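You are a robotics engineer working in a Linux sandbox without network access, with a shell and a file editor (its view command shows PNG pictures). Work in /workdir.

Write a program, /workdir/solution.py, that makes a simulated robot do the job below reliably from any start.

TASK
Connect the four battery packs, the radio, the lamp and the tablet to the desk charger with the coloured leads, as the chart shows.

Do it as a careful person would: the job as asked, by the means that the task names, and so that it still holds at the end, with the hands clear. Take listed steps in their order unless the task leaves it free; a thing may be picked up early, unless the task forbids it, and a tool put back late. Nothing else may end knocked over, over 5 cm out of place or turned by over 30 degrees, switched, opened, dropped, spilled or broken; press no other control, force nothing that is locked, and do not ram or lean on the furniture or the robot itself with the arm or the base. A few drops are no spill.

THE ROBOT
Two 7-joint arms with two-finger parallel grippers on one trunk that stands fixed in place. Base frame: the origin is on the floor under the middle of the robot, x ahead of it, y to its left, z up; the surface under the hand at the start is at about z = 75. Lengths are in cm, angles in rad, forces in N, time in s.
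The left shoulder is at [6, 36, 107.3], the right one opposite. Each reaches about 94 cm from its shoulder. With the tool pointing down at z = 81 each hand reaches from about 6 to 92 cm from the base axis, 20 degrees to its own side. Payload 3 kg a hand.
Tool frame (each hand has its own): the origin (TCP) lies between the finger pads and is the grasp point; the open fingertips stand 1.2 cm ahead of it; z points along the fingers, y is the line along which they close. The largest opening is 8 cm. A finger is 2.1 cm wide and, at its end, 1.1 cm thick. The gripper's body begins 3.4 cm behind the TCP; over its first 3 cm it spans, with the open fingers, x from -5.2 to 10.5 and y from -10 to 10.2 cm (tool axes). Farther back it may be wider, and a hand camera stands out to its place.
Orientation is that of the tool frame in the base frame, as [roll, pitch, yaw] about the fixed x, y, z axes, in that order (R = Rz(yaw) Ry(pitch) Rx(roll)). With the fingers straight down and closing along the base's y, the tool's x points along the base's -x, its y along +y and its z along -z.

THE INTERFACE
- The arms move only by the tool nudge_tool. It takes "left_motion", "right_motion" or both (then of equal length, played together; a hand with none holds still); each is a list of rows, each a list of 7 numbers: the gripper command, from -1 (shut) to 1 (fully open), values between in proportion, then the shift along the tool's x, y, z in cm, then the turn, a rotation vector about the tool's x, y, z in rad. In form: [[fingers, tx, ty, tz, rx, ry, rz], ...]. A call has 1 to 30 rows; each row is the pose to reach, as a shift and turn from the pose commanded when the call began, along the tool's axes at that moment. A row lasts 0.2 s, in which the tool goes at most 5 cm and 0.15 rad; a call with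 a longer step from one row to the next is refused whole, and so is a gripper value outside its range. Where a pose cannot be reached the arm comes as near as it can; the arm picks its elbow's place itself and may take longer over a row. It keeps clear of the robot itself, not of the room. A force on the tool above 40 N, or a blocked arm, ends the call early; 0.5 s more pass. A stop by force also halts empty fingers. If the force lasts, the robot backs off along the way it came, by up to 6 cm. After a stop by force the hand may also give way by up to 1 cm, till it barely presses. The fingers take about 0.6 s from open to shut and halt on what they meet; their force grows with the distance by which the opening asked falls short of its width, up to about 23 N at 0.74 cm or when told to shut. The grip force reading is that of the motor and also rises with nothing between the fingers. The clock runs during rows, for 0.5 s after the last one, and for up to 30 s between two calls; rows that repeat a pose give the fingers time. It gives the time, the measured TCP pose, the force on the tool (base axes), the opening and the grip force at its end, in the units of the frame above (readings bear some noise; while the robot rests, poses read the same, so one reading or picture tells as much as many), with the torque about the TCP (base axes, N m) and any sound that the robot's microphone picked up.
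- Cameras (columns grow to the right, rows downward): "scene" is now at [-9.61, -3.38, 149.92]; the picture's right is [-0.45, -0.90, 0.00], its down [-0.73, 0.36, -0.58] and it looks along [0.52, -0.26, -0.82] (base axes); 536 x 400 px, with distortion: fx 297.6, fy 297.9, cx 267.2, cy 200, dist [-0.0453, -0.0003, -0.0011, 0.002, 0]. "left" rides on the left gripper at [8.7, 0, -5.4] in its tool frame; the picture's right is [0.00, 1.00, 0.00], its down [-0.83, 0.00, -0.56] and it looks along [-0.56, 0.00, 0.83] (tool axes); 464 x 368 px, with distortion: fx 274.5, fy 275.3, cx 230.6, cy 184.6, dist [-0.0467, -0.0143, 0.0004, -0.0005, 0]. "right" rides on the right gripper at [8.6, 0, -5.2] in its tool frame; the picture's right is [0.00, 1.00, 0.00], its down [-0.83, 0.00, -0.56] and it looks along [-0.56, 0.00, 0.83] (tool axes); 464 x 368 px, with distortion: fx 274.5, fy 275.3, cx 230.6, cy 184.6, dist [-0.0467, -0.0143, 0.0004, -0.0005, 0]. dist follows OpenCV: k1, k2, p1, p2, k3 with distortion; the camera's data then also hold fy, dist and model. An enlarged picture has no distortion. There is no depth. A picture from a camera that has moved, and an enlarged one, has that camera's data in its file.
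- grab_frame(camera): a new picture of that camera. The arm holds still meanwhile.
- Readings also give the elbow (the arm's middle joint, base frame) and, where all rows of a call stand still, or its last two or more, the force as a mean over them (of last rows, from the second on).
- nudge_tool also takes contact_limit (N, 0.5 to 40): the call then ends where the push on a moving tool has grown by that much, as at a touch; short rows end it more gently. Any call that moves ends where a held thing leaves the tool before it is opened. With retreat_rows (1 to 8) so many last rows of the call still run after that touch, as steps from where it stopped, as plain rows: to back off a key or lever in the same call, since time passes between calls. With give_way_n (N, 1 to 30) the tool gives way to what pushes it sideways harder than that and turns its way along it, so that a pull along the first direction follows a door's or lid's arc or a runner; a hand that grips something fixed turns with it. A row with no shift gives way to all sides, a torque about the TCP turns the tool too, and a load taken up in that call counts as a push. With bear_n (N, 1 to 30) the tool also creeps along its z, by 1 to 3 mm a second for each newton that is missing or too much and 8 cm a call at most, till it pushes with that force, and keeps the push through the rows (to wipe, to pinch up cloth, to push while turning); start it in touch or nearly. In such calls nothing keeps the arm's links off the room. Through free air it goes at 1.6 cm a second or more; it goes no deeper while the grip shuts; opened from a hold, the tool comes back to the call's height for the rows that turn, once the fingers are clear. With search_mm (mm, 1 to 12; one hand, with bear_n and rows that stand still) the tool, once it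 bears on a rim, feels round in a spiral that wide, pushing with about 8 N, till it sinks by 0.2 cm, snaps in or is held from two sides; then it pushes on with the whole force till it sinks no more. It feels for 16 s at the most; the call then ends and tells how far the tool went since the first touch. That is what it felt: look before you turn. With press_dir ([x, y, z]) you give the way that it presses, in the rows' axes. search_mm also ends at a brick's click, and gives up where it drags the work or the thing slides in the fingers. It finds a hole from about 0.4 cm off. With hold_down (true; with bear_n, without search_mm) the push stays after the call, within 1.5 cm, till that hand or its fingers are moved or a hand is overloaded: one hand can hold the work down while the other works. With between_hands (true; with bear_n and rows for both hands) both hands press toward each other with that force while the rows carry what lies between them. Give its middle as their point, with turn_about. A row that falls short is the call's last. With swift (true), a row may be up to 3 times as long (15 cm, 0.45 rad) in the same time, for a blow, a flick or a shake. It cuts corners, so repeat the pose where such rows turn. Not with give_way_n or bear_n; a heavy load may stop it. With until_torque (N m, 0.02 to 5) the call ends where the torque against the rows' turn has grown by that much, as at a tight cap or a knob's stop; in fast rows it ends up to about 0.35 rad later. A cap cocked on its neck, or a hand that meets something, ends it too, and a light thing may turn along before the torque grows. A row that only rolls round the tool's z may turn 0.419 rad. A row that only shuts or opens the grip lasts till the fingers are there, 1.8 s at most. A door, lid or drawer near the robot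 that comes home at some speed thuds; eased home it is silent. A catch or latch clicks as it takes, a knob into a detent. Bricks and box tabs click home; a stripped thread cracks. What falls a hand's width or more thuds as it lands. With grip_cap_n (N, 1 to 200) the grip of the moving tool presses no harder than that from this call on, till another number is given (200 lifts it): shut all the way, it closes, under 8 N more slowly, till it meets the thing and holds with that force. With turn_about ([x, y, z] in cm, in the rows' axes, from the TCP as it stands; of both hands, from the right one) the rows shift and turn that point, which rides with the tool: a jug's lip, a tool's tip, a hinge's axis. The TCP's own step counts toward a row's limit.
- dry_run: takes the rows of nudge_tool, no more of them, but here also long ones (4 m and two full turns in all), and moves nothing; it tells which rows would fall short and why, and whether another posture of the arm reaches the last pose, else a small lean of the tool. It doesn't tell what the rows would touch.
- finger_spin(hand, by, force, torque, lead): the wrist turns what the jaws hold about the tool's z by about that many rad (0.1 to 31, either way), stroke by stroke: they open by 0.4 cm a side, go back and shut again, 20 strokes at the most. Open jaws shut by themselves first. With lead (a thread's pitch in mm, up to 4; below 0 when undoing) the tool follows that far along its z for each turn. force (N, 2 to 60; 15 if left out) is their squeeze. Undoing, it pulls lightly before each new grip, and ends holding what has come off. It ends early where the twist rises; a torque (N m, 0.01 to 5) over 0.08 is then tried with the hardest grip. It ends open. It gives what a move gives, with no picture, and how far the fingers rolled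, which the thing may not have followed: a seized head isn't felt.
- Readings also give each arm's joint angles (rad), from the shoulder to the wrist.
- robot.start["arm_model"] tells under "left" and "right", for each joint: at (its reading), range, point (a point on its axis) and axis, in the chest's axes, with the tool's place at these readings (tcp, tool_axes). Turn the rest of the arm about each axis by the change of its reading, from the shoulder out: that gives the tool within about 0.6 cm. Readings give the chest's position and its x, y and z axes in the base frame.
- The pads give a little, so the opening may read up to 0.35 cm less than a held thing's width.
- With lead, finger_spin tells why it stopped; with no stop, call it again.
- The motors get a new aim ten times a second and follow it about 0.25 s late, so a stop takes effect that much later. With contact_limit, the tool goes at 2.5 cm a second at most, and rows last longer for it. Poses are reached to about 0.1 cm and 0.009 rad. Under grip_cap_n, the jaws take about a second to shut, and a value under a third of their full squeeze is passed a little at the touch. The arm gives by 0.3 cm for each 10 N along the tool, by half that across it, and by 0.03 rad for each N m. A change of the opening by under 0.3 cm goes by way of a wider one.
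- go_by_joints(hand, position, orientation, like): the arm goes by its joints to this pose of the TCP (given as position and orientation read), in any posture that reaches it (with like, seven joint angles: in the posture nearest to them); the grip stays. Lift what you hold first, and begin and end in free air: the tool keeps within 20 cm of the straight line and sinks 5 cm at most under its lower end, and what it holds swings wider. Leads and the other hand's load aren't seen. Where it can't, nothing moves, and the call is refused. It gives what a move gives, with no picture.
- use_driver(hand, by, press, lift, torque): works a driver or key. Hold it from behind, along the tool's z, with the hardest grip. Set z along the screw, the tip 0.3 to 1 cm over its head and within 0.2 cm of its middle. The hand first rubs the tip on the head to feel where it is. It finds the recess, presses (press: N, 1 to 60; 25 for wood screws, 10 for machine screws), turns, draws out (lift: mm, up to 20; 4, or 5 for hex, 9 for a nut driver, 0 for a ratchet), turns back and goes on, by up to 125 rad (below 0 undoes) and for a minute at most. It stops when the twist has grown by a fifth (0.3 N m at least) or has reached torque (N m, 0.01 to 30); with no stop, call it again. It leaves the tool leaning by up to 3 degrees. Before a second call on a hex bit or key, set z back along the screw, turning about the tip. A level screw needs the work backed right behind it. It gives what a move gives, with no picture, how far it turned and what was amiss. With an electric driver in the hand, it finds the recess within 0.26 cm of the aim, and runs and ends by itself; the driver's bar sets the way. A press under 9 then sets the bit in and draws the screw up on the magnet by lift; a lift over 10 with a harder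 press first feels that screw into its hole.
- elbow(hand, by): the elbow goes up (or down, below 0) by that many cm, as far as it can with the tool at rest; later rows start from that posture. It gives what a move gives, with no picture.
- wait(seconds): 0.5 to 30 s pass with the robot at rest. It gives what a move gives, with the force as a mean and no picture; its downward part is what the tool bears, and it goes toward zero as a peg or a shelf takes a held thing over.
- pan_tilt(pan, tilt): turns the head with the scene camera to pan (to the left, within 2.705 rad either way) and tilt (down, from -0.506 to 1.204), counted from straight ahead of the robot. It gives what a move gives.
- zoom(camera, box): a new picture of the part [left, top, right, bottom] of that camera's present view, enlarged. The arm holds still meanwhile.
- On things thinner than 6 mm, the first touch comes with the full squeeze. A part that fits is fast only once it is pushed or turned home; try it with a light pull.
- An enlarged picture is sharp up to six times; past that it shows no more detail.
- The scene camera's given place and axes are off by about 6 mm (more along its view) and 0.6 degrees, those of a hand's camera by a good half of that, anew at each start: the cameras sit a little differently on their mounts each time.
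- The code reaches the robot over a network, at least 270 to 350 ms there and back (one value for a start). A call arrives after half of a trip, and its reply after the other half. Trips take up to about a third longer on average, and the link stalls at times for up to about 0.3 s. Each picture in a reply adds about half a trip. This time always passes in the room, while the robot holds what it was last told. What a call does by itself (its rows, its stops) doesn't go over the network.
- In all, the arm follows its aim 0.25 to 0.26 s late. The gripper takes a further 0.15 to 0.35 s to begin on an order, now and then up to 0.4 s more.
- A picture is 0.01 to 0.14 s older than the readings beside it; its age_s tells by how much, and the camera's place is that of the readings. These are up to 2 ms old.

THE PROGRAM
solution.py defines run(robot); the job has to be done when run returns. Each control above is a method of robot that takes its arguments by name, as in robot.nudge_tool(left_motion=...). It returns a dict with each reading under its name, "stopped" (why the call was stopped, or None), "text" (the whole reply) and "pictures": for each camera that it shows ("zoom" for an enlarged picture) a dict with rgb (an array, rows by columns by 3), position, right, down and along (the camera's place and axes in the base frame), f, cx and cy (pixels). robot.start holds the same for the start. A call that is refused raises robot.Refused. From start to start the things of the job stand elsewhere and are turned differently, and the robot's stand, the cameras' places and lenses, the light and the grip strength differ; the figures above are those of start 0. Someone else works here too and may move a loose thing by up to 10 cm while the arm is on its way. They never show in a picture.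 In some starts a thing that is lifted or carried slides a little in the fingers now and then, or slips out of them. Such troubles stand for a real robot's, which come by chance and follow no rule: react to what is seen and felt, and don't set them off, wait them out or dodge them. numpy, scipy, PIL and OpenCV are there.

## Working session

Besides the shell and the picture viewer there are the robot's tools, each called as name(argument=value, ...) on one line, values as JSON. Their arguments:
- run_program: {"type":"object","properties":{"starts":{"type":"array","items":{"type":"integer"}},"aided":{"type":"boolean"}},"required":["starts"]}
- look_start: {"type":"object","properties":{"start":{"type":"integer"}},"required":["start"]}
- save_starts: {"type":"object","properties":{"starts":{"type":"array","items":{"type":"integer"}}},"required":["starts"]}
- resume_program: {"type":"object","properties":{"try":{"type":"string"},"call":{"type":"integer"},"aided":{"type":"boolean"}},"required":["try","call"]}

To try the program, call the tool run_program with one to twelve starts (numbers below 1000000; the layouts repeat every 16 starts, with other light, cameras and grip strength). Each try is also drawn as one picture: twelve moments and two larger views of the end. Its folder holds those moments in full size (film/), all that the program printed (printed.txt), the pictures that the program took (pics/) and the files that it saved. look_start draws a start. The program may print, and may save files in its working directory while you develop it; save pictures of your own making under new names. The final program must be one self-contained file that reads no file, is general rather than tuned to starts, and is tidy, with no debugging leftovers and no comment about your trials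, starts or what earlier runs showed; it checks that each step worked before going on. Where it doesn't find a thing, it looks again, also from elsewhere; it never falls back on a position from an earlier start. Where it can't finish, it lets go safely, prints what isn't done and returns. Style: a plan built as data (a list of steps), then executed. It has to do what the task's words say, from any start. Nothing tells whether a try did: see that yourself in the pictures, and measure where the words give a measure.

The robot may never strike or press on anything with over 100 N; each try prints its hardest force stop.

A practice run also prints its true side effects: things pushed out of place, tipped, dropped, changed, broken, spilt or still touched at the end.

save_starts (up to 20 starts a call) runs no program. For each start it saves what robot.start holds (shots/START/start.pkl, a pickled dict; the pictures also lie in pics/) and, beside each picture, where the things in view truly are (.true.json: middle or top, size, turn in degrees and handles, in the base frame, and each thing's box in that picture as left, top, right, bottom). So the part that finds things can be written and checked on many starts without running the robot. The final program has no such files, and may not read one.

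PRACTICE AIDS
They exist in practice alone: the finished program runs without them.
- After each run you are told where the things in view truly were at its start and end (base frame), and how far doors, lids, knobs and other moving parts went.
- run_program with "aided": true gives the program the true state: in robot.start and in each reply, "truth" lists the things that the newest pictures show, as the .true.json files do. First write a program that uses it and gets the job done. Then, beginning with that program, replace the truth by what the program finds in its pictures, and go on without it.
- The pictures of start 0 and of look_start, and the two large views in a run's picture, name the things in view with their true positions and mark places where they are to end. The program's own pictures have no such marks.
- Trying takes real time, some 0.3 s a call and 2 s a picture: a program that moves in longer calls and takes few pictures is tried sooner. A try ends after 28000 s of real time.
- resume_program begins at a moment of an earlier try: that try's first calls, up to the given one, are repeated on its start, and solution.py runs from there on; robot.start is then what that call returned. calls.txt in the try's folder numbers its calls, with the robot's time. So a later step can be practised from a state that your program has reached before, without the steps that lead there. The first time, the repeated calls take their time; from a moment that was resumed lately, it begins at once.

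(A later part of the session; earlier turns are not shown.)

```bash
cd /workdir && ls && wc -l src/*.py && cat build.py && cat src/00_head.py src/02_const.py src/05_arm.py
```

```text
build.py
dev.py
ed.py
exp
kin.py
lg.sh
lib0.py
m.png
mont.py
ov.py
pics
runs
sh.py
shots
sock.py
solution.py
src
src_old
src_v1
start0
t1.py
t10.py
t11.py
t2.py
t3.py
t4.py
t5.py
t6.py
t7.py
t8.py
t9.py
tri.py
view
xp1.py
xp2.py
xp_base.py
   32 src/00_head.py
   10 src/02_const.py
  122 src/05_arm.py
   81 src/10_view.py
   22 src/15_colours.py
   47 src/20_sockets.py
  128 src/25_survey.py
  188 src/30_plugs.py
  145 src/40_desk.py
  157 src/45_grasp.py
  400 src/50_job.py
   95 src/60_plan.py
 1427 total
import sys,glob,re
"""build.py [final] [extra files]: concatenate src/*.py into solution.py"""
final='final' in sys.argv
files=sorted(glob.glob('src/*.py'))+[a for a in sys.argv[1:] if a.endswith('.py')]
txt='\n\n\n'.join(open(f).read().strip('\n') for f in files)+'\n'
if final:
    txt='\n'.join(l for l in txt.split('\n') if not l.rstrip().endswith('#DBG'))
    txt=re.sub(r'\n{4,}','\n\n\n',txt)
open('solution.py','w').write(txt); compile(txt,'solution.py','exec'); print(txt.count('\n'),'lines')
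"""Connects the packs, the radio, the lamp and the tablet to the desk charger, as the chart shows.

The right hand's camera finds the sockets, reads the chart and finds the plugs. The plan is a list of
steps, one for each plug. Lengths are in cm, angles in rad, and places are in the base frame.
"""

import itertools
import re
from collections import namedtuple

import cv2
import numpy as np
from scipy import ndimage
from scipy.optimize import least_squares
from scipy.spatial.transform import Rotation
import pickle, time, traceback, sys  #DBG
np.set_printoptions(precision=2, suppress=True, linewidth=200)  #DBG
PICS = []; LIMIT = 1700  #DBG
def log(*a):  #DBG
    with open("log.txt", "a") as f: print(*a, file=f)  #DBG
def keep(name, thing):  #DBG
    with open(name + ".pkl", "wb") as f: pickle.dump(thing, f)  #DBG
def log_picture(v):  #DBG
    PICS.append(({k: x for k, x in v.picture.items() if k != "rgb"}, v.mount, v.hidden)); keep("pics", PICS)  #DBG
    log("    PIC", len(PICS) - 1, traceback.extract_stack()[-3].name)  #DBG
def log_move(h, options):  #DBG
    r = h.reply; s = h.side; h.calls = getattr(h, "calls", 0) + 1  #DBG
    who = [f.name for f in traceback.extract_stack()[:-2] if f.name not in ("move", "shift", "play", "follow", "travel", "<genexpr>", "grip")][-1]  #DBG
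    if r["time_s"] > LIMIT: log("ABORT"); raise SystemExit  #DBG
    extra = [l[:200] for l in r["text"].split("\n") if not l.startswith(("left_", "right_", "chest", "head ", "head_", "time_s", "stopped in", "stops so")) and "allow a turn" not in l]  #DBG
    e = Rotation.from_matrix(h.rotation @ np.diag([-1., 1, -1])).as_euler("ZXY") * [1, -1, -1]  #DBG
    log(f"    {r['time_s']:.0f}s {who}", h.position, e, "err", h.position - h.aim[0], "F", h.force.round(1).tolist(), "w", h.width, "q", np.round(r[s + "_joint angles"], 1).tolist(), (r["stopped"] or "")[:110], extra or "")  #DBG
PORTS = ("port 1", "port 2", "port 3", "port 4", "port A", "port B", "port C")
DEVICES = ("pack 1", "pack 2", "pack 3", "pack 4", "radio", "lamp", "tablet")
PLUG_FOR = {**dict.fromkeys(PORTS[:4] + DEVICES[:4], "round"),
            **dict.fromkeys(PORTS[4:], "flat"), **dict.fromkeys(DEVICES[4:], "small")}
TABLE = 75.0
FORWARD, LEFT, UP = np.eye(3)


class Trouble(Exception):
    """Something didn't work out as it should."""
# ---------------------------------------------------------------- arm

CAMERA_IN_TOOL = np.array([8.65, 0.0, -5.3])
CAMERA_AXES_IN_TOOL = np.array([[0, 1, 0], [-0.827, 0, -0.5625], [-0.5625, 0, 0.827]]).T
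PAD_HALF_WIDTH, PAD_REACH, FINGER_THICKNESS = 1.05, 1.2, 1.2


def grid(xs, ys, zs):
    """All points with these coordinates; an argument that is a single number gives no axis."""
    return np.squeeze(np.stack(np.meshgrid(xs, ys, zs, indexing="ij"), -1))


def attitude(yaw=0.0, pitch=0.0, roll=0.0):
    """Fingers down, pointing forward by `pitch` and to the right by `roll`, the camera facing `yaw`."""
    angles = np.stack(np.broadcast_arrays(yaw, -roll, -pitch), -1)
    return Rotation.from_euler("ZXY", angles).as_matrix() @ np.diag([-1.0, 1, -1])


def heading(yaw):
    return np.stack([np.cos(yaw), np.sin(yaw), np.zeros_like(yaw)], -1)


def angle_between(first, second):
    return Rotation.from_matrix(first.T @ second).magnitude()


def poses_along(start, waypoints, step):
    """Poses on straight lines through waypoints, each a position or a (position, rotation) pair."""
    poses = [start]
    for waypoint in waypoints:
        origin, axes = poses[-1]
        end, rotation = waypoint if isinstance(waypoint, tuple) else (waypoint, axes)
        shift, turn = np.asarray(end, float) - origin, Rotation.from_matrix(axes.T @ rotation).as_rotvec()
        count = int(max(1, np.ceil(np.linalg.norm(shift) / step), np.ceil(np.linalg.norm(turn) / 0.1)))
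        poses += [(origin + shift * k, axes @ Rotation.from_rotvec(turn * k).as_matrix())
                  for k in np.arange(1, count + 1) / count]
    return poses[1:]


def pose_to_see(target, distance, rotation):
    """The hand's pose from which its camera has the target in the picture's middle."""
    return target - rotation @ (CAMERA_IN_TOOL + distance * CAMERA_AXES_IN_TOOL[:, 2]), rotation


class Hand:
    """One arm, moved by poses in the base frame."""

    def __init__(self, robot, side):
        self.robot, self.side = robot, side
        self.mount = np.zeros(6)
        self.take(robot.start)
        self.aim = self.position, self.rotation
        self.opening = self.width if self.width > 2 else 0.0
        self.sounds = []

    def take(self, reply):
        self.reply = reply
        self.position = np.array(reply[self.side + "_position"], float)
        self.rotation = Rotation.from_euler("xyz", reply[self.side + "_orientation"]).as_matrix()
        self.width = reply[self.side + "_grip_width"]
        self.force = np.array(reply[self.side + "_contact_force"], float)
        self.joints = np.array(reply[self.side + "_joint angles"], float)

    def play(self, poses, **options):
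        """One call through the given poses; true if it ran to its end."""
        start, axes = self.aim
        rows = [[min(1.0, self.opening / 4 - 1), *map(float, axes.T @ (position - start)),
                 *map(float, Rotation.from_matrix(axes.T @ rotation).as_rotvec())] for position, rotation in poses]
        self.take(self.robot.nudge_tool(**{self.side + "_motion": rows}, **options))
        self.sounds += re.findall(r"\w+", " ".join(re.findall(r"heard: (.*)", self.reply["text"])))
        self.aim = poses[-1]
        log_move(self, options)  #DBG
        astray = np.linalg.norm(self.position - self.aim[0]) > 0.6 or angle_between(self.rotation, self.aim[1]) > 0.05
        if self.reply["stopped"] or astray or "search_mm" in options:
            self.aim = self.position, self.rotation
        return not (self.reply["stopped"] or astray)

    def follow(self, poses, opening=None, rest=1, **options):
        """Goes through the poses and stays at the last one for `rest` rows; true if it got there."""
        if opening is not None:
            self.opening = float(opening)
        poses = poses + poses[-1:] * rest
        self.sounds = []
        return all(self.play(poses[first:first + 30], **options) for first in range(0, len(poses), 30))

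    def move(self, *waypoints, step=3.0, **options):
        return self.follow(poses_along(self.aim, waypoints, step), **options)

    def shift(self, by, **options):
        return self.move(self.aim[0] + np.asarray(by, float), **options)

    def settle(self, **options):
        """Makes up for the little that the hand is off the pose it was sent to."""
        goal, self.aim = self.aim, (self.position, self.rotation)
        return self.move(goal, rest=2, **options)

    def grip(self, opening):
        self.move(self.aim[0], opening=opening, rest=4)

    def fingers(self):
        """The corners of both pads and both fingers' shanks, in the base frame."""
        inner = self.width / 2
        pad = grid([-1.1, 1.1], [inner, inner + 1.45], [-1.3, 1.25]).reshape(-1, 3)
        shank = np.r_[grid([-1.1, 1.1], [inner + 0.5, inner + 1.5], 0).reshape(-1, 3),
                      grid([-1.3, 1.3], [inner + 0.5, inner + 4.2], -3.5).reshape(-1, 3)]
        return [self.position + (part * (1, side, 1)) @ self.rotation.T for part in (pad, shank) for side in (1, -1)]

    def picture(self, target=None, span=None):
        """A picture from the hand's camera: all of it, or enlarged to `span` cm around a target."""
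        if target is None:
            picture = self.robot.grab_frame(camera=self.side)["pictures"][self.side]
        else:
            lens = self.robot.start["pictures"][self.side]
            size = np.array(lens["rgb"].shape[1::-1], float)
            seen = ((target - self.position) @ self.rotation - CAMERA_IN_TOOL) @ CAMERA_AXES_IN_TOOL
            half = size / 2 * np.clip(span * lens["f"] / seen[2] / size[0], 1 / 6, 1)
            middle = np.clip(seen[:2] / seen[2] * lens["f"] + (lens["cx"], lens["cy"]), half, size - half)
            box = [int(edge) for edge in (*(middle - half), *(middle + half))]
            picture = self.robot.zoom(camera=self.side, box=box)["pictures"]["zoom"]
        view = View(picture, self.mount, self.fingers())
        log_picture(view)  #DBG
        return view
```

```bash
cd /workdir && cat src/45_grasp.py src/40_desk.py
```

```text
# ---------------------------------------------------------------- grasps

Grasp = namedtuple("Grasp", "position rotation opening cost")

FIRM_PATCH, REGRASP_COST, HOPELESS, OVER_CABLES, OVER_TABLE = 0.42, 2.5, 9.0, 0.45, 0.1

# spare opening and the hand's shift to the left; the wide ones sweep a plug away from the wall as they shut
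JAWS = ((0.55, 0), (1.2, 0), (1.2, 0.3), (1.2, -0.3), (2.0, 0.6), (2.0, -0.6), (3.4, 1.3), (4.8, 2.0), (6.2, 2.7))


def choices(turns, pitches, rolls, backs, lifts):
    """Rows of: turn against the plug, pitch, roll, TCP behind the plug's front, fingertips' lift, and JAWS."""
    return np.array([(*hold, *jaws) for *hold, jaws in itertools.product(turns, pitches, rolls, backs, lifts, JAWS)])


PLUG_CHOICES = choices(np.linspace(-0.6, 0.6, 9), (0, 0.2, 0.35, 0.48, 0.55), (0, 0.08, -0.08, 0.15, -0.15),
                       (1.0, 1.85, 2.05, 2.3), (0, OVER_CABLES))
CABLE_CHOICES = choices(np.linspace(-0.8, 0.8, 9), (0, 0.15, 0.3), (0,), (1.4,), (0,))


def tip_depth(pitch):
    """How far the fingertips' lowest corner is below the TCP."""
    return PAD_HALF_WIDTH * np.abs(np.sin(pitch)) + PAD_REACH * np.cos(pitch)


def patch(held):
    """The area in which each pad touches the held plug."""
    steps = (np.arange(20) + 0.5) / 20
    side = held.front + grid(-steps * held.length, 0, (steps - 0.5) * held.height) @ held.axes.T
    return np.mean((np.abs(side[..., 0]) < PAD_HALF_WIDTH) & (np.abs(side[..., 2]) < PAD_REACH)) * held.length * held.height


def clutter(desk, plug):
    """Maps of what is in the fingers' way: cables low enough to pass over, and what stands higher."""
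    low, high = np.zeros((2, *desk.table.shape[:2]), np.float32)
    part = desk.around(plug.middle, 10)
    along, aside, _ = np.moveaxis((desk.table[part] - plug.front) @ level(plug.yaw), -1, 0)
    fringe = (np.abs(aside) < plug.width / 2 + 0.3) & (along < 1.2) & (along > -4.2)
    body = (np.abs(aside) < plug.width / 2 - 0.15) & (along < -0.15) & (along > 0.15 - plug.length)
    for colour, lead in desk.leads.items():
        itself = fringe if colour == plug.colour else fringe & ~body & (colour == "black")
        lead = np.clip(2 * lead[part] - 0.5, 0, 1) * ~itself
        low[part] = np.maximum(low[part], lead)
        high[part] = np.maximum(high[part], ndimage.grey_dilation(np.maximum(ndimage.grey_opening(lead, 7), lead * body), 3))
    return low, high


def hand_poses(desk, plug, rows):
    """The hand's positions, rotations and openings for these choices."""
    turn, pitch, roll, back, lift, spare, aside = rows.T
    yaw, grip = plug.yaw + turn, plug.point(-1.4)
    openings = plug.width + spare + 2.0 * np.abs(np.sin(turn)) + plug.height * np.abs(np.sin(roll))
    lowest = desk.top + OVER_TABLE + lift + tip_depth(pitch) + (openings / 2 + FINGER_THICKNESS) * np.abs(np.sin(roll))
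    heights = np.maximum(lowest, grip[2] - plug.height / 2 + tip_depth(pitch) - 0.2)
    sideways = aside + (heights - grip[2]) * np.tan(roll)
    positions = grip - (back - 1.4)[:, None] * heading(yaw) + sideways[:, None] * heading(yaw + np.pi / 2)
    positions[:, 2] = heights
    return positions, attitude(yaw, pitch, roll), openings


def cheapest(desk, plug, rows, cost):
    """The best of the choices that leave the hand room, once what is in the fingers' way is counted; or None."""
    turn, pitch, roll, back, lift, spare, aside = rows.T
    positions, rotations, openings = hand_poses(desk, plug, rows)
    raised = lift + (plug.width + 1.5 + 2 * np.maximum(0, aside * np.sign(roll))) * np.abs(roll)
    possible = (openings <= 8) & (np.abs(plug.yaw + turn) < 2.2) & (raised <= max(0, plug.height - 0.4))
    cost = np.where(possible, cost + 1.5 * np.abs(turn) + 4 * turn ** 2 + 6 * np.abs(roll) + lift
                    + 0.3 * np.abs(spare - 1.2) + 0.4 * (spare < 1) + 0.3 * np.abs(aside), np.inf)
    low, high = clutter(desk, plug)
    x, y = grid(np.linspace(-1, 1, 9) * PAD_HALF_WIDTH, np.linspace(-1, 1, 25), 0).reshape(-1, 3).T[:2]
    best, order = None, np.argsort(cost)
    for some in np.split(order, np.arange(250, len(order), 250)):
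        bound = best.cost if best else HOPELESS
        if cost[some[0]] > bound:
            break
        hull = hull_points(positions[some], rotations[some]).min(1)
        keep = (hull[:, 2] > desk.top + 0.4) & (hull[:, 1] > desk.wall + 0.45) & (spare_reach(positions[some], rotations[some]) > 0)
        some, close = some[keep], hull[keep, 2] < desk.top + 1.3
        span = openings[some, None] / 2 + FINGER_THICKNESS + 0.15
        tips = np.stack(np.broadcast_arrays(x, y * span, PAD_REACH), -1) @ rotations[some].transpose(0, 2, 1) + positions[some, None]
        above = tips[..., 2] - desk.top
        in_the_way = desk.look_up(low, tips) * np.where(above < OVER_CABLES + 0.05, 1, 0.1) + 2 * desk.look_up(high, tips) * (above < 1.5)
        total = cost[some] + 0.4 * close + 16 * span[:, 0] * in_the_way.mean(1)
        some, total = some[total < bound], total[total < bound]
        if len(some):
            total[desk.room(positions[some], rotations[some], openings[some]) < 0.3] = np.inf
            if np.isfinite(total.min()):
                n = some[total.argmin()]
                best = Grasp(positions[n], rotations[n], openings[n], total.min())
                chosen = rows[n]  #DBG
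    log("    grasp", plug, (chosen.round(2).tolist(), round(float(best.cost), 2)) if best else None)  #DBG
    return best


def plan_grasp(desk, plug, socket, misses=0):
    """The best way to take a plug for this socket, or None; after a miss the choice is varied."""
    _, pitch, roll, back, lift, _, _ = PLUG_CHOICES.T
    holds, which = np.unique(np.c_[pitch, back, lift + np.abs(roll) * (plug.width + 1.5) / 2], axis=0, return_inverse=True)
    extra = []
    for tilt, behind, above in holds:
        front = np.array([behind, 0, plug.height / 2 - tip_depth(tilt) - OVER_TABLE - above])
        held = plug.at(front, np.eye(3)).seen_from(np.zeros(3), attitude(0, tilt))
        lean, area = desk.way_in(held, socket), patch(held)
        extra.append(np.inf if area < 0.25 else REGRASP_COST if lean is None or area < FIRM_PATCH + 0.05 else 0.15 * lean)
    cost = np.array(extra)[which.ravel()] + 0.8 * np.abs(pitch - 0.35) + 0.5 * np.abs(back - 1.85)
    chance = np.random.default_rng(misses)
    for column in PLUG_CHOICES.T if misses else ():
        values, which = np.unique(column, return_inverse=True)
        cost += 0.5 * chance.random(len(values))[which]
    return cheapest(desk, plug, PLUG_CHOICES, cost)


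def cable_pieces(desk, plug):
    """Follows the cable from a plug; gives its pieces, each with its distance from the plug's middle."""
    lead = ndimage.gaussian_filter(desk.leads[plug.colour], 1.5)
    point, yaw = plug.point(-plug.length - BOOT_LENGTH) * (1, 1, 0) + (desk.top + CABLE_RADIUS) * UP, plug.yaw
    for step in range(1, 21):
        yaws = yaw + np.linspace(-0.5, 0.5, 21)
        score = desk.look_up(lead, point - np.multiply.outer((0.5, 1, 1.5), heading(yaws))).mean(0) - 0.1 * np.abs(yaws - yaw)
        if score.max() < 0.08:
            return
        yaw = yaws[score.argmax()]
        point = point - heading(yaw)
        facing = np.arctan(np.tan(yaw))
        yield step + plug.length / 2 + BOOT_LENGTH, yaw, Plug(plug.colour, "cable", point + 1.4 * heading(facing), level(facing))


def plan_drag(desk, plug, anchor):
    """Where to pinch a plug's cable, and the hand's poses that then draw the plug into the open; or None."""
    pinches = [(cheapest(desk, piece, CABLE_CHOICES, 2 * CABLE_CHOICES[:, 1] + 0.2 * distance), distance, yaw)
               for distance, yaw, piece in cable_pieces(desk, plug)]
    pinches = [pinch for pinch in pinches if pinch[0]]
    ends = desk.spots(29, 2.0)
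    for grasp, distance, yaw in sorted(pinches, key=lambda pinch: pinch[0].cost)[:3]:
        toward = (plug.middle - ends) * (1, 1, 0)
        far, yaws = np.linalg.norm(toward, axis=1), np.arctan2(toward[:, 1], toward[:, 0])
        cost = desk.crowding(plug.colour, ends + distance * heading(yaws)) + 0.1 * far + 5 * np.maximum(0, np.abs(yaws) - 1)
        cost[far < distance + 3.5] = np.inf
        if anchor is not None:
            cost[np.linalg.norm(ends - anchor, axis=1) > CABLE_LENGTH - distance] = np.inf
        start = grasp.position + 1.2 * UP, grasp.rotation
        facing = np.arctan2(-grasp.rotation[0, 1], grasp.rotation[1, 1])
        for n in np.argsort(cost)[:min(40, np.isfinite(cost).sum())]:
            turned = np.clip(facing + np.angle(np.exp(1j * (yaws[n] - yaw))), -1.5, 1.5)
            poses = [start] + poses_along(start, [(np.r_[ends[n, :2], start[0][2]], attitude(turned))], 1.0)
            if desk.room(*map(np.array, zip(*poses)), np.zeros(len(poses))).min() > 0.3:
                log("    drag", distance, grasp.position, "->", ends[n], round(float(turned), 2), round(float(cost[n]), 1))  #DBG
                return grasp, poses, plug.at(ends[n] + (distance + plug.length / 2) * heading(yaws[n]), level(yaws[n]))
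    return None


def left_lying(plug, anchor):
    """Roughly how a plug will lie once the other end of its lead is at `anchor`."""
    apart = plug.middle[1] - anchor[1]
    share = np.clip((abs(apart) - 10) / 22, 0, 1)
    yaw = (1 - share) * plug.yaw + share * np.copysign(1.35, apart)
    return plug.at(plug.middle + heading(yaw) * plug.length / 2, level(yaw))
# ---------------------------------------------------------------- the desk

SHOULDER = np.array([6.0, -36.0, 107.3])
SOCKET_HEIGHT, CABLE_LENGTH, WALL_BESIDE_TABLET = 3.6, 38.5, 8.9

# first and last socket of a thing, how far it reaches beyond them, how far behind the faces it begins, its height
BLOCKS = (("pack 1", "pack 4", 2.0, 0.0, 7.2), ("port 1", "port C", 2.8, 0.0, 6.7), ("radio", "radio", 4.2, 0.0, 8.6),
          ("lamp", "lamp", 3.2, 0.0, 5.6), ("lamp", "lamp", 1.0, 0.3, 11.3), ("lamp", "lamp", 2.0, 0.6, 11.3),
          ("lamp", "lamp", 3.0, 1.2, 11.3), ("tablet", "tablet", 4.4, 0.0, 6.0),
          ("tablet", "tablet", 4.4, 1.7, 7.0), ("tablet", "tablet", 4.4, 3.2, 8.3), ("tablet", "tablet", 4.4, 4.5, 9.8),
          ("pack 1", "tablet", 0.0, 11.0, 32.0))

# turns of a plug (yaw, pitch, roll) with which it still goes into its socket, the straightest first
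LEANS = ((0, 0, 0), (0, 0.04, 0), (0, 0, -0.07), (-0.06, 0, 0.06), (-0.11, 0, 0.12), (-0.12, 0, 0.14),
         (0, 0.09, 0), (0, 0.04, -0.13))


def hand_hull():
    """Points on the gripper's body, its camera and the wrist, in the tool frame."""
    middle = ((1.6, 2.35), (2.45, 2.5), (3.45, 3.0), (4.25, 3.65), (5.2, 4.55), (5.2, 7.0))
    sides = ((1.6, 2.55), (2.5, 2.9), (3.3, 3.3), (4.3, 4.3), (4.6, 5.3), (4.6, 7.0))
    ends = ((1.6, 3.0), (2.5, 3.3), (3.25, 4.05), (4.0, 5.0), (4.0, 7.5))
    body = [(side * x, y, -back) for y in np.linspace(-9.6, 9.6, 17) for side in (1, -1)
            for x, back in (middle if abs(y) < 2.5 else sides if abs(y) < 7 else ends)]
    camera = [(x, y, -back) for x, back in ((8.0, 3.9), (10.4, 5.55), (10.4, 8.0)) for y in (-2.5, 0, 2.5)]
    wrist = [heading(np.arange(12) * np.pi / 6) * radius - back * UP for radius, back in ((6.0, 14), (7.5, 23))]
    return np.concatenate([body, camera, grid([-2, 2], [-10.2, 10.2], -9).reshape(-1, 3), *wrist])


HULL = hand_hull()


def hull_points(positions, rotations):
    return positions[..., None, :] + HULL @ np.swapaxes(rotations, -1, -2)


def finger_points(positions, rotations, openings):
    """Points on the fingers, for one pose or for many."""
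    finger = np.array([(x, y, z) for x in (-PAD_HALF_WIDTH, PAD_HALF_WIDTH)
                       for y, z in ((0, PAD_REACH), (FINGER_THICKNESS, PAD_REACH), (0, 0), (1.4, 0), (2.4, -1.6))])
    finger = finger + np.multiply.outer(openings, LEFT / 2)[..., None, :]
    return positions[..., None, :] + np.concatenate([finger, finger * (1, -1, 1)], -2) @ np.swapaxes(rotations, -1, -2)


def spare_reach(positions, rotations):
    """How much farther the arm could stretch."""
    along = rotations[..., 2]
    wrist = positions - 21.0 * along - SHOULDER
    ahead = (wrist * along).sum(-1)
    return 71.0 - np.hypot(np.sqrt((wrist * wrist).sum(-1) - ahead * ahead) - 8.8, ahead)


class Desk:
    """The devices and the wall as the sockets place them, and what is plugged in."""

    def __init__(self, sockets):
        self.sockets, self.plugged = sockets, {}
        self.face, _, height = np.median(list(sockets.values()), 0)
        self.top, self.wall = height - SOCKET_HEIGHT, sockets["tablet"][1] - WALL_BESIDE_TABLET
        self.edge = sockets["pack 1"][1] + 8.5
        self.table = grid(np.arange(self.face - 33, self.face - 0.4, MAP_STEP),
                          np.arange(self.wall + 0.2, self.edge, MAP_STEP), self.top)
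        self.leads = {colour: np.zeros(self.table.shape[:2], np.float32) for colour in COLOURS}
        self.loops = {}
        self.blocks = [((self.face + behind, sockets[last][1] - beyond, 0),
                        (self.face + 40, sockets[first][1] + beyond, self.top + tall))
                       for first, last, beyond, behind, tall in BLOCKS]
        self.blocks.append(((-100, -200, 0), (200, self.wall, 300)))

    def room(self, positions, rotations, openings, plugs=True):
        """How far the hand stays from the devices, the wall and the plugs in their sockets."""
        points = np.concatenate([hull_points(positions, rotations), finger_points(positions, rotations, openings)], -2)
        blocks = list(self.blocks)
        for plug in self.plugged.values() if plugs else ():
            corners = plug.corners()
            blocks.append(((corners[:, 0].min() - BOOT_LENGTH, corners[:, 1].min(), 0), corners.max(0)))
        return np.min([np.maximum(low - points, points - high).max(-1).min(-1) for low, high in blocks], 0)

    def shapes(self):
        """The corners of boxes that hold the devices."""
        return [grid([low[0] - 0.5, low[0] + 8], [low[1] - 0.6, high[1] + 0.6], [self.top, high[2]]).reshape(-1, 3)
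                for low, high in self.blocks[:-2]]

    def off_the_wall(self, position, rotation, margin=1.2):
        """The pose, shifted to the left if the hand would come closer to the wall."""
        return position + LEFT * max(0, self.wall + margin - hull_points(position, rotation)[:, 1].min()), rotation

    def way_in(self, held, socket):
        """The number of the first lean with which the hand can bring the held plug home, or None."""
        for number, lean in enumerate(LEANS):
            position, rotation = held.hand_pose(self.sockets[socket], level(*lean))
            if self.room(position, rotation, held.width, plugs=False) > 0.2 and spare_reach(position, rotation) > 0:
                return number
        return None

    def around(self, place, reach):
        """The slices of the table's grid within `reach` of a place."""
        middle = (place[:2] - self.table[0, 0, :2]) / MAP_STEP
        return tuple(slice(int(np.clip(at - reach / MAP_STEP, 0, size - 2)), int(max(2, at + reach / MAP_STEP)))
                     for at, size in zip(middle, self.table.shape))

    def note_leads(self, view):
        """Takes over from a picture from above where the leads lie."""
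        blocked, seen = view.sample(self.table + 0.3 * UP, view.blocked)
        seen &= blocked == 0
        pixels = view.project(self.table + 0.3 * UP).astype(np.float32)
        for colour, lead in self.leads.items():
            lead[seen] = cv2.remap(view.masks[colour], pixels, None, cv2.INTER_LINEAR)[seen]

    def loop(self, sockets):
        """Points along a lead as it will lie when it is in both sockets."""
        ends = np.array([self.sockets[socket] for socket in sockets])
        half = abs(ends[0, 1] - ends[1, 1]) / 2
        depth = np.sqrt(max(9, 2 * (CABLE_LENGTH / np.pi) ** 2 - half ** 2))
        return ends.mean(0) - 3.3 * FORWARD - (depth, half, 0) * heading(np.linspace(-np.pi / 2, np.pi / 2, 40))

    def expect_loop(self, colour, sockets):
        line = np.round((self.loop(sockets) - self.table[0, 0])[:, 1::-1] / MAP_STEP).astype(np.int32)
        self.loops[colour] = cv2.polylines(np.zeros_like(self.leads[colour]), [line], False, 1.0, 4)

    def look_up(self, image, points):
        """The values of a map of the table at these points."""
        at = np.round((points[..., :2] - self.table[0, 0, :2]) / MAP_STEP).astype(int)
        at = np.clip(at, 0, np.array(image.shape) - 1)
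        return image[at[..., 0], at[..., 1]]

    def spots(self, depth, step):
        """Places on the table, clear of the devices and the wall, up to `depth` before the sockets."""
        return grid(np.arange(self.face - depth, self.face - 7, step), np.arange(self.wall + 11.5, self.edge - 4, step),
                    self.top).reshape(-1, 3)

    def crowding(self, colour, places):
        """How bad these places are for a plug: other leads lie or will lie there, or the hand has little room."""
        others = sum(lead + 0.5 * self.loops[other] for other, lead in self.leads.items() if other != colour)
        crowd = ndimage.uniform_filter(others, (45, 45)) + 0.5 * ndimage.uniform_filter(others, (20, 20))
        return (60 * self.look_up(crowd, places) + 2 * np.maximum(0, self.wall + 13 - places[:, 1])
                + 1.5 * np.maximum(0, places[:, 0] - (self.face - 8)))

    def free_spot(self, colour, near, anchor):
        """A place for a plug in the open, near a place and not too far from the plug at `anchor`, if there is one."""
        spots = self.spots(23, 0.5)
        cost = self.crowding(colour, spots) + 0.25 * np.linalg.norm((spots - near)[:, :2], axis=1)
        if anchor is not None:
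            cost += np.maximum(0, np.linalg.norm(spots - anchor, axis=1) - 0.7 * CABLE_LENGTH)
        return spots[cost.argmin()]
```

```bash
cd /workdir && cat src/50_job.py
```

```text
# ---------------------------------------------------------------- the work

# where the sockets are looked at from: place along the row from the packs' middle, yaw, pitch, roll
STATIONS = ((0, 0, -0.1, 0), (-2, 0.5, 0.4, -0.25), (1, -0.2, 0.35, 0), (-10, -0.6, 0.1, 0.2), (-20, 0, 0.45, 0),
            (-23, 0.7, 0.1, -0.2), (-30, -0.7, 0.1, 0.25), (-42, -0.3, 0.35, 0.1), (-38, 0.3, 0.3, 0.2),
            (-50, -0.1, 0.4, 0.15), (-52, -0.6, 0.1, 0), (-54, -0.3, 0.2, 0.25))
MORE_STATIONS = ((-54, -0.2, 0.45, 0.25), (-46, 0, 0.2, 0.1), (-36, -0.2, 0.45, 0), (-26, 0.2, 0.3, 0),
                 (-16, -0.2, 0.3, 0), (-4, 0, 0.45, 0), (1, 0.2, 0.3, -0.1))
OVERVIEWS = ((42, -15, 112), (50, 0, 114), (36, 0, 110), (55, -15, 116))
HOVER, CARRY_HEIGHT, TOW_PULL, TRIES = 4.5, 8.0, 14.0, 6


class Blocked(Trouble):
    """No grasp reaches the plug where it lies."""


class Lost(Trouble):
    """The plug isn't in any picture."""


def within_reach(position, rotation):
    """The pose, drawn toward the shoulder if the arm would be stretched."""
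    toward = (SHOULDER - position) * (1, 1, 0)
    return position + toward / np.linalg.norm(toward) * 1.2 * max(0, 2.5 - spare_reach(position, rotation)), rotation


class Worker:
    """Does the steps of the plan with the right hand."""

    def __init__(self, robot):
        self.robot, self.hand = robot, Hand(robot, "right")
        self.desk = self.tint = self.held = None
        self.colour_of, self.partner, self.lying = {}, {}, {}

    # ---- getting to know the desk

    def make_room(self):
        """Takes the left hand out of the way."""
        left = Hand(self.robot, "left")
        left.move((np.array([38, left.position[1], 110]), attitude()), [30, 48, 108], step=4)

    def survey(self):
        """Finds the sockets and reads the chart."""
        for place in OVERVIEWS:
            self.hand.move((place, attitude()))
            packs = find_packs(self.hand.picture())
            if packs is not None and self.find_sockets(packs):
                return self.read_chart()
        raise Trouble("the sockets weren't found")

    def find_sockets(self, packs):
        hand, views = self.hand, []
        face, middle, height = packs + SOCKET_HEIGHT * UP
        hand.move(([face - 14, middle - 4, height + 20], attitude(0, 0.2)))
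        for stations in (STATIONS, MORE_STATIONS):
            for along, *angles in stations:
                target = np.array([face, middle + along, height])
                hand.move(within_reach(*pose_to_see(target - 1.4 * UP, 19, attitude(*angles))))
                views.append(hand.picture(target, 22))
            for band, scatter in ((2.0, 1.5), (1.0, 0.4), (1.0, 0.25)):
                sightings = [s for view in views
                             for s in spot_sockets(view, face, (middle - 66, middle + 10), (height - band, height + band))]
                groups = group_sightings(sightings, scatter) if sightings else []
                if len(groups) < 6:
                    break
                hand.mount, places = calibrate(groups, hand.mount)
                face, _, height = np.median(places, 0)
                for view in views:
                    view.set_mount(hand.mount)
            else:
                sockets = name_sockets(groups, places)
                if sockets:
                    self.desk = Desk(sockets)
                    log("DESK", hand.mount, self.desk.face, self.desk.top, places.T); keep("desk", (hand.mount, sockets))  #DBG
                    return True
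        hand.shift(15 * UP)
        return False

    def read_chart(self):
        for back, aside, pitch in ((30, 0, 0.5), (28, 6, 0.45), (32, -6, 0.55), (34, -12, 0.5), (34, 12, 0.5), (24, 0, 0.35)):
            middle = self.desk.sockets["port A"] + (18, aside - 1, 15)
            self.travel(middle + (-back, 0, 22), attitude(0, pitch), opening=8)
            chart = read_chart(self.hand.picture(middle, 54), middle)
            log("CHART", chart)  #DBG
            if chart:
                for colour, (port, device) in chart.items():
                    self.colour_of.update({port: colour, device: colour})
                    self.partner.update({port: device, device: port})
                    self.desk.expect_loop(colour, (port, device))
                return
        raise Trouble("the chart couldn't be read")

    # ---- moving and looking

    def travel(self, position, rotation, height=CARRY_HEIGHT, step=3.0, **options):
        """Up, across and down again, clear of the devices and the wall; true if the hand got there."""
        hand, desk = self.hand, self.desk
        start, axes = hand.aim
        for z in desk.top + height + np.arange(0, 19, 3):
            ends = [(np.array([*at[:2], max(at[2], z)]), turned) for at, turned in ((start, axes), (position, rotation))]
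            across = [desk.off_the_wall(*pose) for pose in ends[:1] + poses_along(ends[0], ends[1:], step - 0.5)]
            if desk.room(*map(np.array, zip(*across)), np.full(len(across), hand.width)).min() > 0.8:
                break
        return hand.move(*across, (position, rotation), step=step, **options)

    def look(self, target=None, span=None, ignore_plugged=True):
        """A picture with its colours sorted."""
        view, desk = self.hand.picture(target, span), self.desk
        view.hidden += desk.shapes() + [plug.corners(0.2) for plug in desk.plugged.values() if ignore_plugged]
        table = desk.table[::5, ::5]
        if self.tint is None:
            shade, seen = view.sample(table)
            self.tint = np.median(shade[seen], 0)
            log("TINT", self.tint); keep("tint", self.tint)  #DBG
        return view.sort_colours(self.tint, table)

    def look_down(self, place, height, span=None):
        """A picture of the table around a place, from nearly straight above."""
        desk, rotation = self.desk, attitude(0, -0.25)
        eye = np.array([min(place[0] - 0.2 * height, desk.face - 12), place[1], desk.top + height])
        self.travel(*desk.off_the_wall(*within_reach(eye - rotation @ CAMERA_IN_TOOL, rotation)), opening=8)
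        view = self.look(place if span else None, span)
        desk.note_leads(view)
        return view

    def loose(self, colour):
        """The sockets that still wait for a plug of this colour."""
        return [s for s, its in self.colour_of.items() if its == colour and s not in self.desk.plugged]

    def note_plugs(self, colour, spotted):
        """Keeps where the loose plugs of a lead lie; gives the sockets whose plugs were among the spotted."""
        sockets = self.loose(colour)
        plugs = best_plugs(spotted, [PLUG_FOR[socket] for socket in sockets])

        def strayed(order):
            return sum(np.linalg.norm(plug.middle - self.lying[socket].middle)
                       for socket, plug in zip(sockets, order) if plug and socket in self.lying)

        if PLUG_FOR[sockets[0]] == "round":
            plugs = min(itertools.permutations(plugs), key=strayed)
        found = {socket: plug for socket, plug in zip(sockets, plugs) if plug}
        self.lying.update(found)
        log("  found", found)  #DBG
        return list(found)

    def scan(self, colours, closer=False):
        """Looks over the whole table for the loose plugs of these leads."""
        desk = self.desk
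        height, rows, count = (24, (-8, -20), 4) if closer else (30, (-13,), 3)
        places = grid(desk.face + np.array(rows), np.linspace(desk.wall + 14, desk.edge - 14, count), desk.top).reshape(-1, 3)
        if abs(places[-1, 1] - self.hand.position[1]) < abs(places[0, 1] - self.hand.position[1]):
            places = places[::-1]
        spotted = {colour: [] for colour in colours}
        for place in places:
            view = self.look_down(place, height)
            for colour in colours:
                kinds = [PLUG_FOR[socket] for socket in self.loose(colour)]
                spotted[colour] += spot_plugs(view, colour, kinds, desk.table[:, desk.around(place, 21)[1]])
        return [socket for colour in colours for socket in self.note_plugs(colour, spotted[colour])]

    def locate(self, socket):
        """The plug for this socket in a fresh picture from above, and that picture."""
        colour, desk = self.colour_of[socket], self.desk
        kinds = [PLUG_FOR[its] for its in self.loose(colour)]
        for closer in (None, False, True):
            if closer is not None and socket not in self.scan([colour], closer):
                continue
            for _ in range(2 if socket in self.lying else 0):
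                place = self.lying[socket].middle
                view = self.look_down(place, 24, 26)
                if socket not in self.note_plugs(colour, spot_plugs(view, colour, kinds, desk.table[desk.around(place, 14)])):
                    break
                if np.linalg.norm(self.lying[socket].middle - place) < 5:
                    return self.lying[socket], view
        raise Lost("its plug wasn't found")

    # ---- handling a plug

    def pick(self, socket, misses):
        """Takes the plug for this socket from the table."""
        hand, desk = self.hand, self.desk
        plug, above = self.locate(socket)
        grasp = plan_grasp(desk, plug, socket, misses)
        if grasp is None:
            raise Blocked("the plug lies out of the hand's reach")
        self.hover(grasp)
        views = [above, self.look(plug.middle, 9)]
        lying, leaning = (fit_plug(plug, views, spread) for spread in (LYING, LEANING))
        closer = leaning if leaning.match > lying.match + 0.04 else lying
        log("    second look", lying, leaning)  #DBG
        if closer.match < 0.4:
            raise Trouble("the plug isn't where it was seen")
        if closer.match > 0.7:
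            plug, grasp = closer, plan_grasp(desk, closer, socket, misses) or grasp
        self.close_on(grasp, plug.width)
        held = plug.seen_from(hand.position, hand.rotation)
        along = held.axes[:, 0] * (1, 0, 1) / np.hypot(*held.axes[::2, 0])
        self.held = held.at(held.point(-1.4) * (1, 0, 1) + 1.4 * along, np.c_[along, LEFT, np.cross(along, LEFT)])
        back = max(0, plug.point(plug.tip)[0] - (desk.face - 4))
        hand.move(hand.aim[0] + 1.3 * UP, hand.aim[0] + (-back, 0, 1.8), step=0.5, rest=0, contact_limit=6)

    def hover(self, grasp):
        if not self.travel(grasp.position + HOVER * UP, grasp.rotation, opening=grasp.opening):
            raise Trouble("the hand didn't get over the plug")

    def close_on(self, grasp, width):
        """Comes down around a plug or cable of that width and shuts the fingers; it lines itself up with them."""
        hand = self.hand
        hand.move((grasp.position + HOVER * UP, grasp.rotation), grasp.position + 1.5 * UP, opening=grasp.opening, step=1.2, rest=2)
        if hand.move(grasp.position, step=0.2, rest=2, contact_limit=2.5) and abs(hand.position[2] - grasp.position[2]) > 0.05:
            hand.settle(contact_limit=2.5)
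        log("    touch off", hand.position - grasp.position)  #DBG
        if hand.position[2] > grasp.position[2] + 0.45:
            raise Trouble("something is under the fingers")
        slant = abs(hand.rotation[2, 1])
        while hand.opening > width + 2.2 or slant > 0.05 and hand.opening > width + 0.31:
            narrower = max(width + 0.3, hand.opening - 1.6)
            hand.shift(-UP * (hand.opening - narrower) / 2 * slant, opening=narrower, rest=1, contact_limit=6)
        hand.grip(0)
        if not -0.27 < hand.width - width < 0.1:
            hand.grip(max(hand.width, width) + 1)
            raise Trouble("the fingers don't hold it alone")

    def drag_out(self, socket):
        """Draws a plug that the fingers can't get at into the open by its cable."""
        hand, desk, plug = self.hand, self.desk, self.lying[socket]
        self.look_down(plug.point(-7), 30)
        drag = plan_drag(desk, plug, self.anchor(socket))
        if drag is None:
            raise Trouble("its cable is out of the hand's reach")
        grasp, poses, self.lying[socket] = drag
        self.hover(grasp)
        self.close_on(grasp._replace(position=grasp.position - 0.07 * UP), 2 * CABLE_RADIUS)
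        hand.follow(poses, contact_limit=5)
        hand.shift(-0.8 * UP, step=0.3, contact_limit=2.5)
        self.let_go(1.2)

    def anchor(self, socket):
        """Where the other end of this socket's lead is plugged in, or None."""
        partner = self.desk.plugged.get(self.partner[socket])
        return partner.middle if partner else None

    def carry(self, position, rotation):
        """Brings the held plug there, gently enough to notice a cable that catches."""
        arrived = self.travel(position, rotation, step=2.0, contact_limit=5)
        self.check_hold()
        if not arrived:
            raise Trouble("the lead or the hand caught on something")

    def check_hold(self):
        if self.hand.width < self.held.width - 0.4:
            raise Trouble("the plug slipped out")

    def tow(self, other):
        """Draws the lead's other plug into the open by the held one."""
        desk, start = self.desk, other.middle
        side = 1 if start[1] < (desk.wall + desk.edge) / 2 else -1
        back = min(start[0] - (desk.face - 31), CABLE_LENGTH)
        across = np.sqrt((CABLE_LENGTH + 3 + TOW_PULL) ** 2 - back ** 2)
        goal = np.array([start[0] - back, np.clip(start[1] + side * across, desk.wall + 13, desk.edge), desk.top + CARRY_HEIGHT])
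        self.carry(goal, attitude(0, 0.1))
        toward = (goal - start) * (1, 1, 0)
        distance = np.linalg.norm(toward)
        return other.at(other.front + toward / distance * max(0, distance - CABLE_LENGTH - 3), other.axes)

    def examine(self, socket):
        """Sees how the plug sits in the fingers, with the table behind it."""
        hand, desk = self.hand, self.desk
        place = np.array([desk.face - 13, desk.sockets[socket][1], desk.top + CARRY_HEIGHT])
        self.carry(*desk.off_the_wall(place, attitude(0, -0.1 + 0.25 * (self.held_pitch() < 0.1))))
        expected = self.held.carried_by(hand.position, hand.rotation)
        seen = fit_plug(expected, [self.look(expected.middle, 6)], HELD)
        log("    held", expected, "->", seen, "by", expected.axes.T @ (seen.front - expected.front))  #DBG
        if seen.match < 0.6:
            raise Trouble("the plug isn't seen between the fingers")
        self.held = seen.seen_from(hand.position, hand.rotation)
        log("    patch", round(patch(self.held), 2), "lean", desk.way_in(self.held, socket))  #DBG
        if patch(self.held) < FIRM_PATCH or desk.way_in(self.held, socket) is None:
            raise Trouble("the plug needs a better grip")

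    def held_pitch(self):
        """The hand's pitch at which the held plug is level."""
        return np.arctan2(self.held.axes[2, 0], -self.held.axes[0, 0])

    def push_in(self, socket):
        """Pushes the held plug into the socket; true if it snapped in, else it is drawn back."""
        hand, desk, held = self.hand, self.desk, self.held
        axes = level(*LEANS[desk.way_in(held, socket)])
        ready = held.hand_pose(desk.sockets[socket] - held.tip * axes[:, 0] - 0.9 * FORWARD, axes)
        hand.move(desk.off_the_wall(ready[0] + (-3, 0, 1), ready[1]), step=1.5, rest=0)
        if not hand.move(ready, step=0.6, rest=2, contact_limit=5):
            hand.shift(-3 * FORWARD, step=0.4)
            return False
        hand.settle()
        self.check_hold()
        hand.shift((held.tip + 1.8) * FORWARD, step=0.15, contact_limit=16)
        log("    pushed", hand.sounds, held.carried_by(hand.position, hand.rotation).front - desk.sockets[socket])  #DBG
        if "snap" not in hand.sounds:
            self.check_hold()
            hand.move(hand.aim[0], rest=1, bear_n=18, search_mm=3, press_dir=[float(v) for v in FORWARD @ hand.rotation])
            log("    searched", hand.sounds, held.carried_by(hand.position, hand.rotation).front - desk.sockets[socket])  #DBG
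        if "snap" in hand.sounds:
            return True
        hand.shift(-3 * FORWARD, step=0.4)
        return False

    def let_go(self, opening):
        """Opens the fingers and draws them off what they held."""
        hand = self.hand
        hand.grip(opening)
        self.held = None
        hand.move(hand.aim[0] - 2.2 * hand.aim[1][:, 2], step=0.5, rest=0)

    def put_down(self, socket):
        """Lays the held plug on a free part of the table."""
        hand, desk, held = self.hand, self.desk, self.held
        if hand.width > held.width - 0.4:
            spot = desk.free_spot(held.colour, hand.position, self.anchor(socket)) - 0.7 * FORWARD
            pitch = np.clip(self.held_pitch(), 0, 0.45)
            self.travel(spot + (tip_depth(pitch) + 2.5) * UP, attitude(0, pitch), step=2.0, contact_limit=5)
            hand.move([*hand.aim[0][:2], desk.top + tip_depth(pitch) + 0.2], step=0.3, contact_limit=2.5)
        self.lying[socket] = held.carried_by(hand.position, hand.rotation)
        self.let_go(held.width + 0.8)

    def seat(self, socket):
        """Puts the held plug into the socket and lets go of it."""
        desk, colour = self.desk, self.held.colour
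        for _ in range(2):
            self.examine(socket)
            if self.push_in(socket):
                desk.plugged[socket] = self.held.at(desk.sockets[socket], np.eye(3))
                if not self.loose(colour):
                    desk.leads[colour] = desk.loops[colour].copy()
                log("DONE", socket)  #DBG
                return self.let_go(self.held.width + 0.3)
        raise Trouble("the plug didn't snap in")

    def with_plug(self, socket, action):
        """Takes the plug for this socket and acts with it; after a trouble it tries again in another way."""
        misses = 0
        for _ in range(TRIES):
            log("STEP", action.__name__, socket, self.colour_of[socket], "misses", misses)  #DBG
            try:
                self.pick(socket, misses)
                return action(socket)
            except Lost:
                raise
            except Trouble as trouble:
                log("TROUBLE", trouble)  #DBG
                last = trouble
            misses = 0 if self.held else misses + 1
            if self.held:
                self.put_down(socket)
            elif isinstance(last, Blocked) or misses % 2 == 0:
                try:
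                    self.drag_out(socket)
                except Trouble as trouble:
                    log("TROUBLE in drag", trouble)  #DBG
                    last = trouble
        raise last

    def deliver(self, socket):
        """Seats the held plug, after towing the lead's other end out if the hand couldn't get at that."""
        desk, partner = self.desk, self.partner[socket]
        other = None if partner in desk.plugged else self.lying.get(partner)
        if other and not plan_grasp(desk, left_lying(other, desk.sockets[socket]), partner):
            self.lying[partner] = self.tow(other)
        self.seat(socket)

    # ---- the steps

    def plug_in(self, socket):
        """Brings the right plug to this socket and pushes it home."""
        self.with_plug(socket, self.deliver)

    def set_aside(self, socket):
        """Lays the plug for this socket in the open, away from the sockets that it lay under."""
        self.with_plug(socket, self.put_down)

    def inspect(self):
        """Looks at every plug in its socket; one that isn't home counts as loose again."""
        desk = self.desk
        for group in (DEVICES[:4], PORTS[:4], PORTS[4:], DEVICES[4:6], DEVICES[6:]):
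            sockets = [socket for socket in group if socket in desk.plugged]
            if not sockets:
                continue
            middle = np.mean([desk.plugged[socket].middle for socket in sockets], 0)
            rotation = attitude(0, -0.25)
            self.travel(*desk.off_the_wall(*within_reach(middle + (1.5, 0, 13), rotation)), opening=8)
            view = self.look(middle, 18, ignore_plugged=False)
            for socket in sockets:
                seen = fit_plug(desk.plugged[socket], [view], SEATED)
                log("CHECK", socket, seen, seen.front - desk.sockets[socket])  #DBG

    def withdraw(self):
        """Takes the hand away from the work, empty."""
        if self.held:
            self.put_down(next(s for s in self.loose(self.held.colour) if PLUG_FOR[s] == self.held.kind))
        if self.desk:
            self.travel(self.desk.sockets["port A"] + (-20, 0, 26), attitude(), height=16, opening=8)
```

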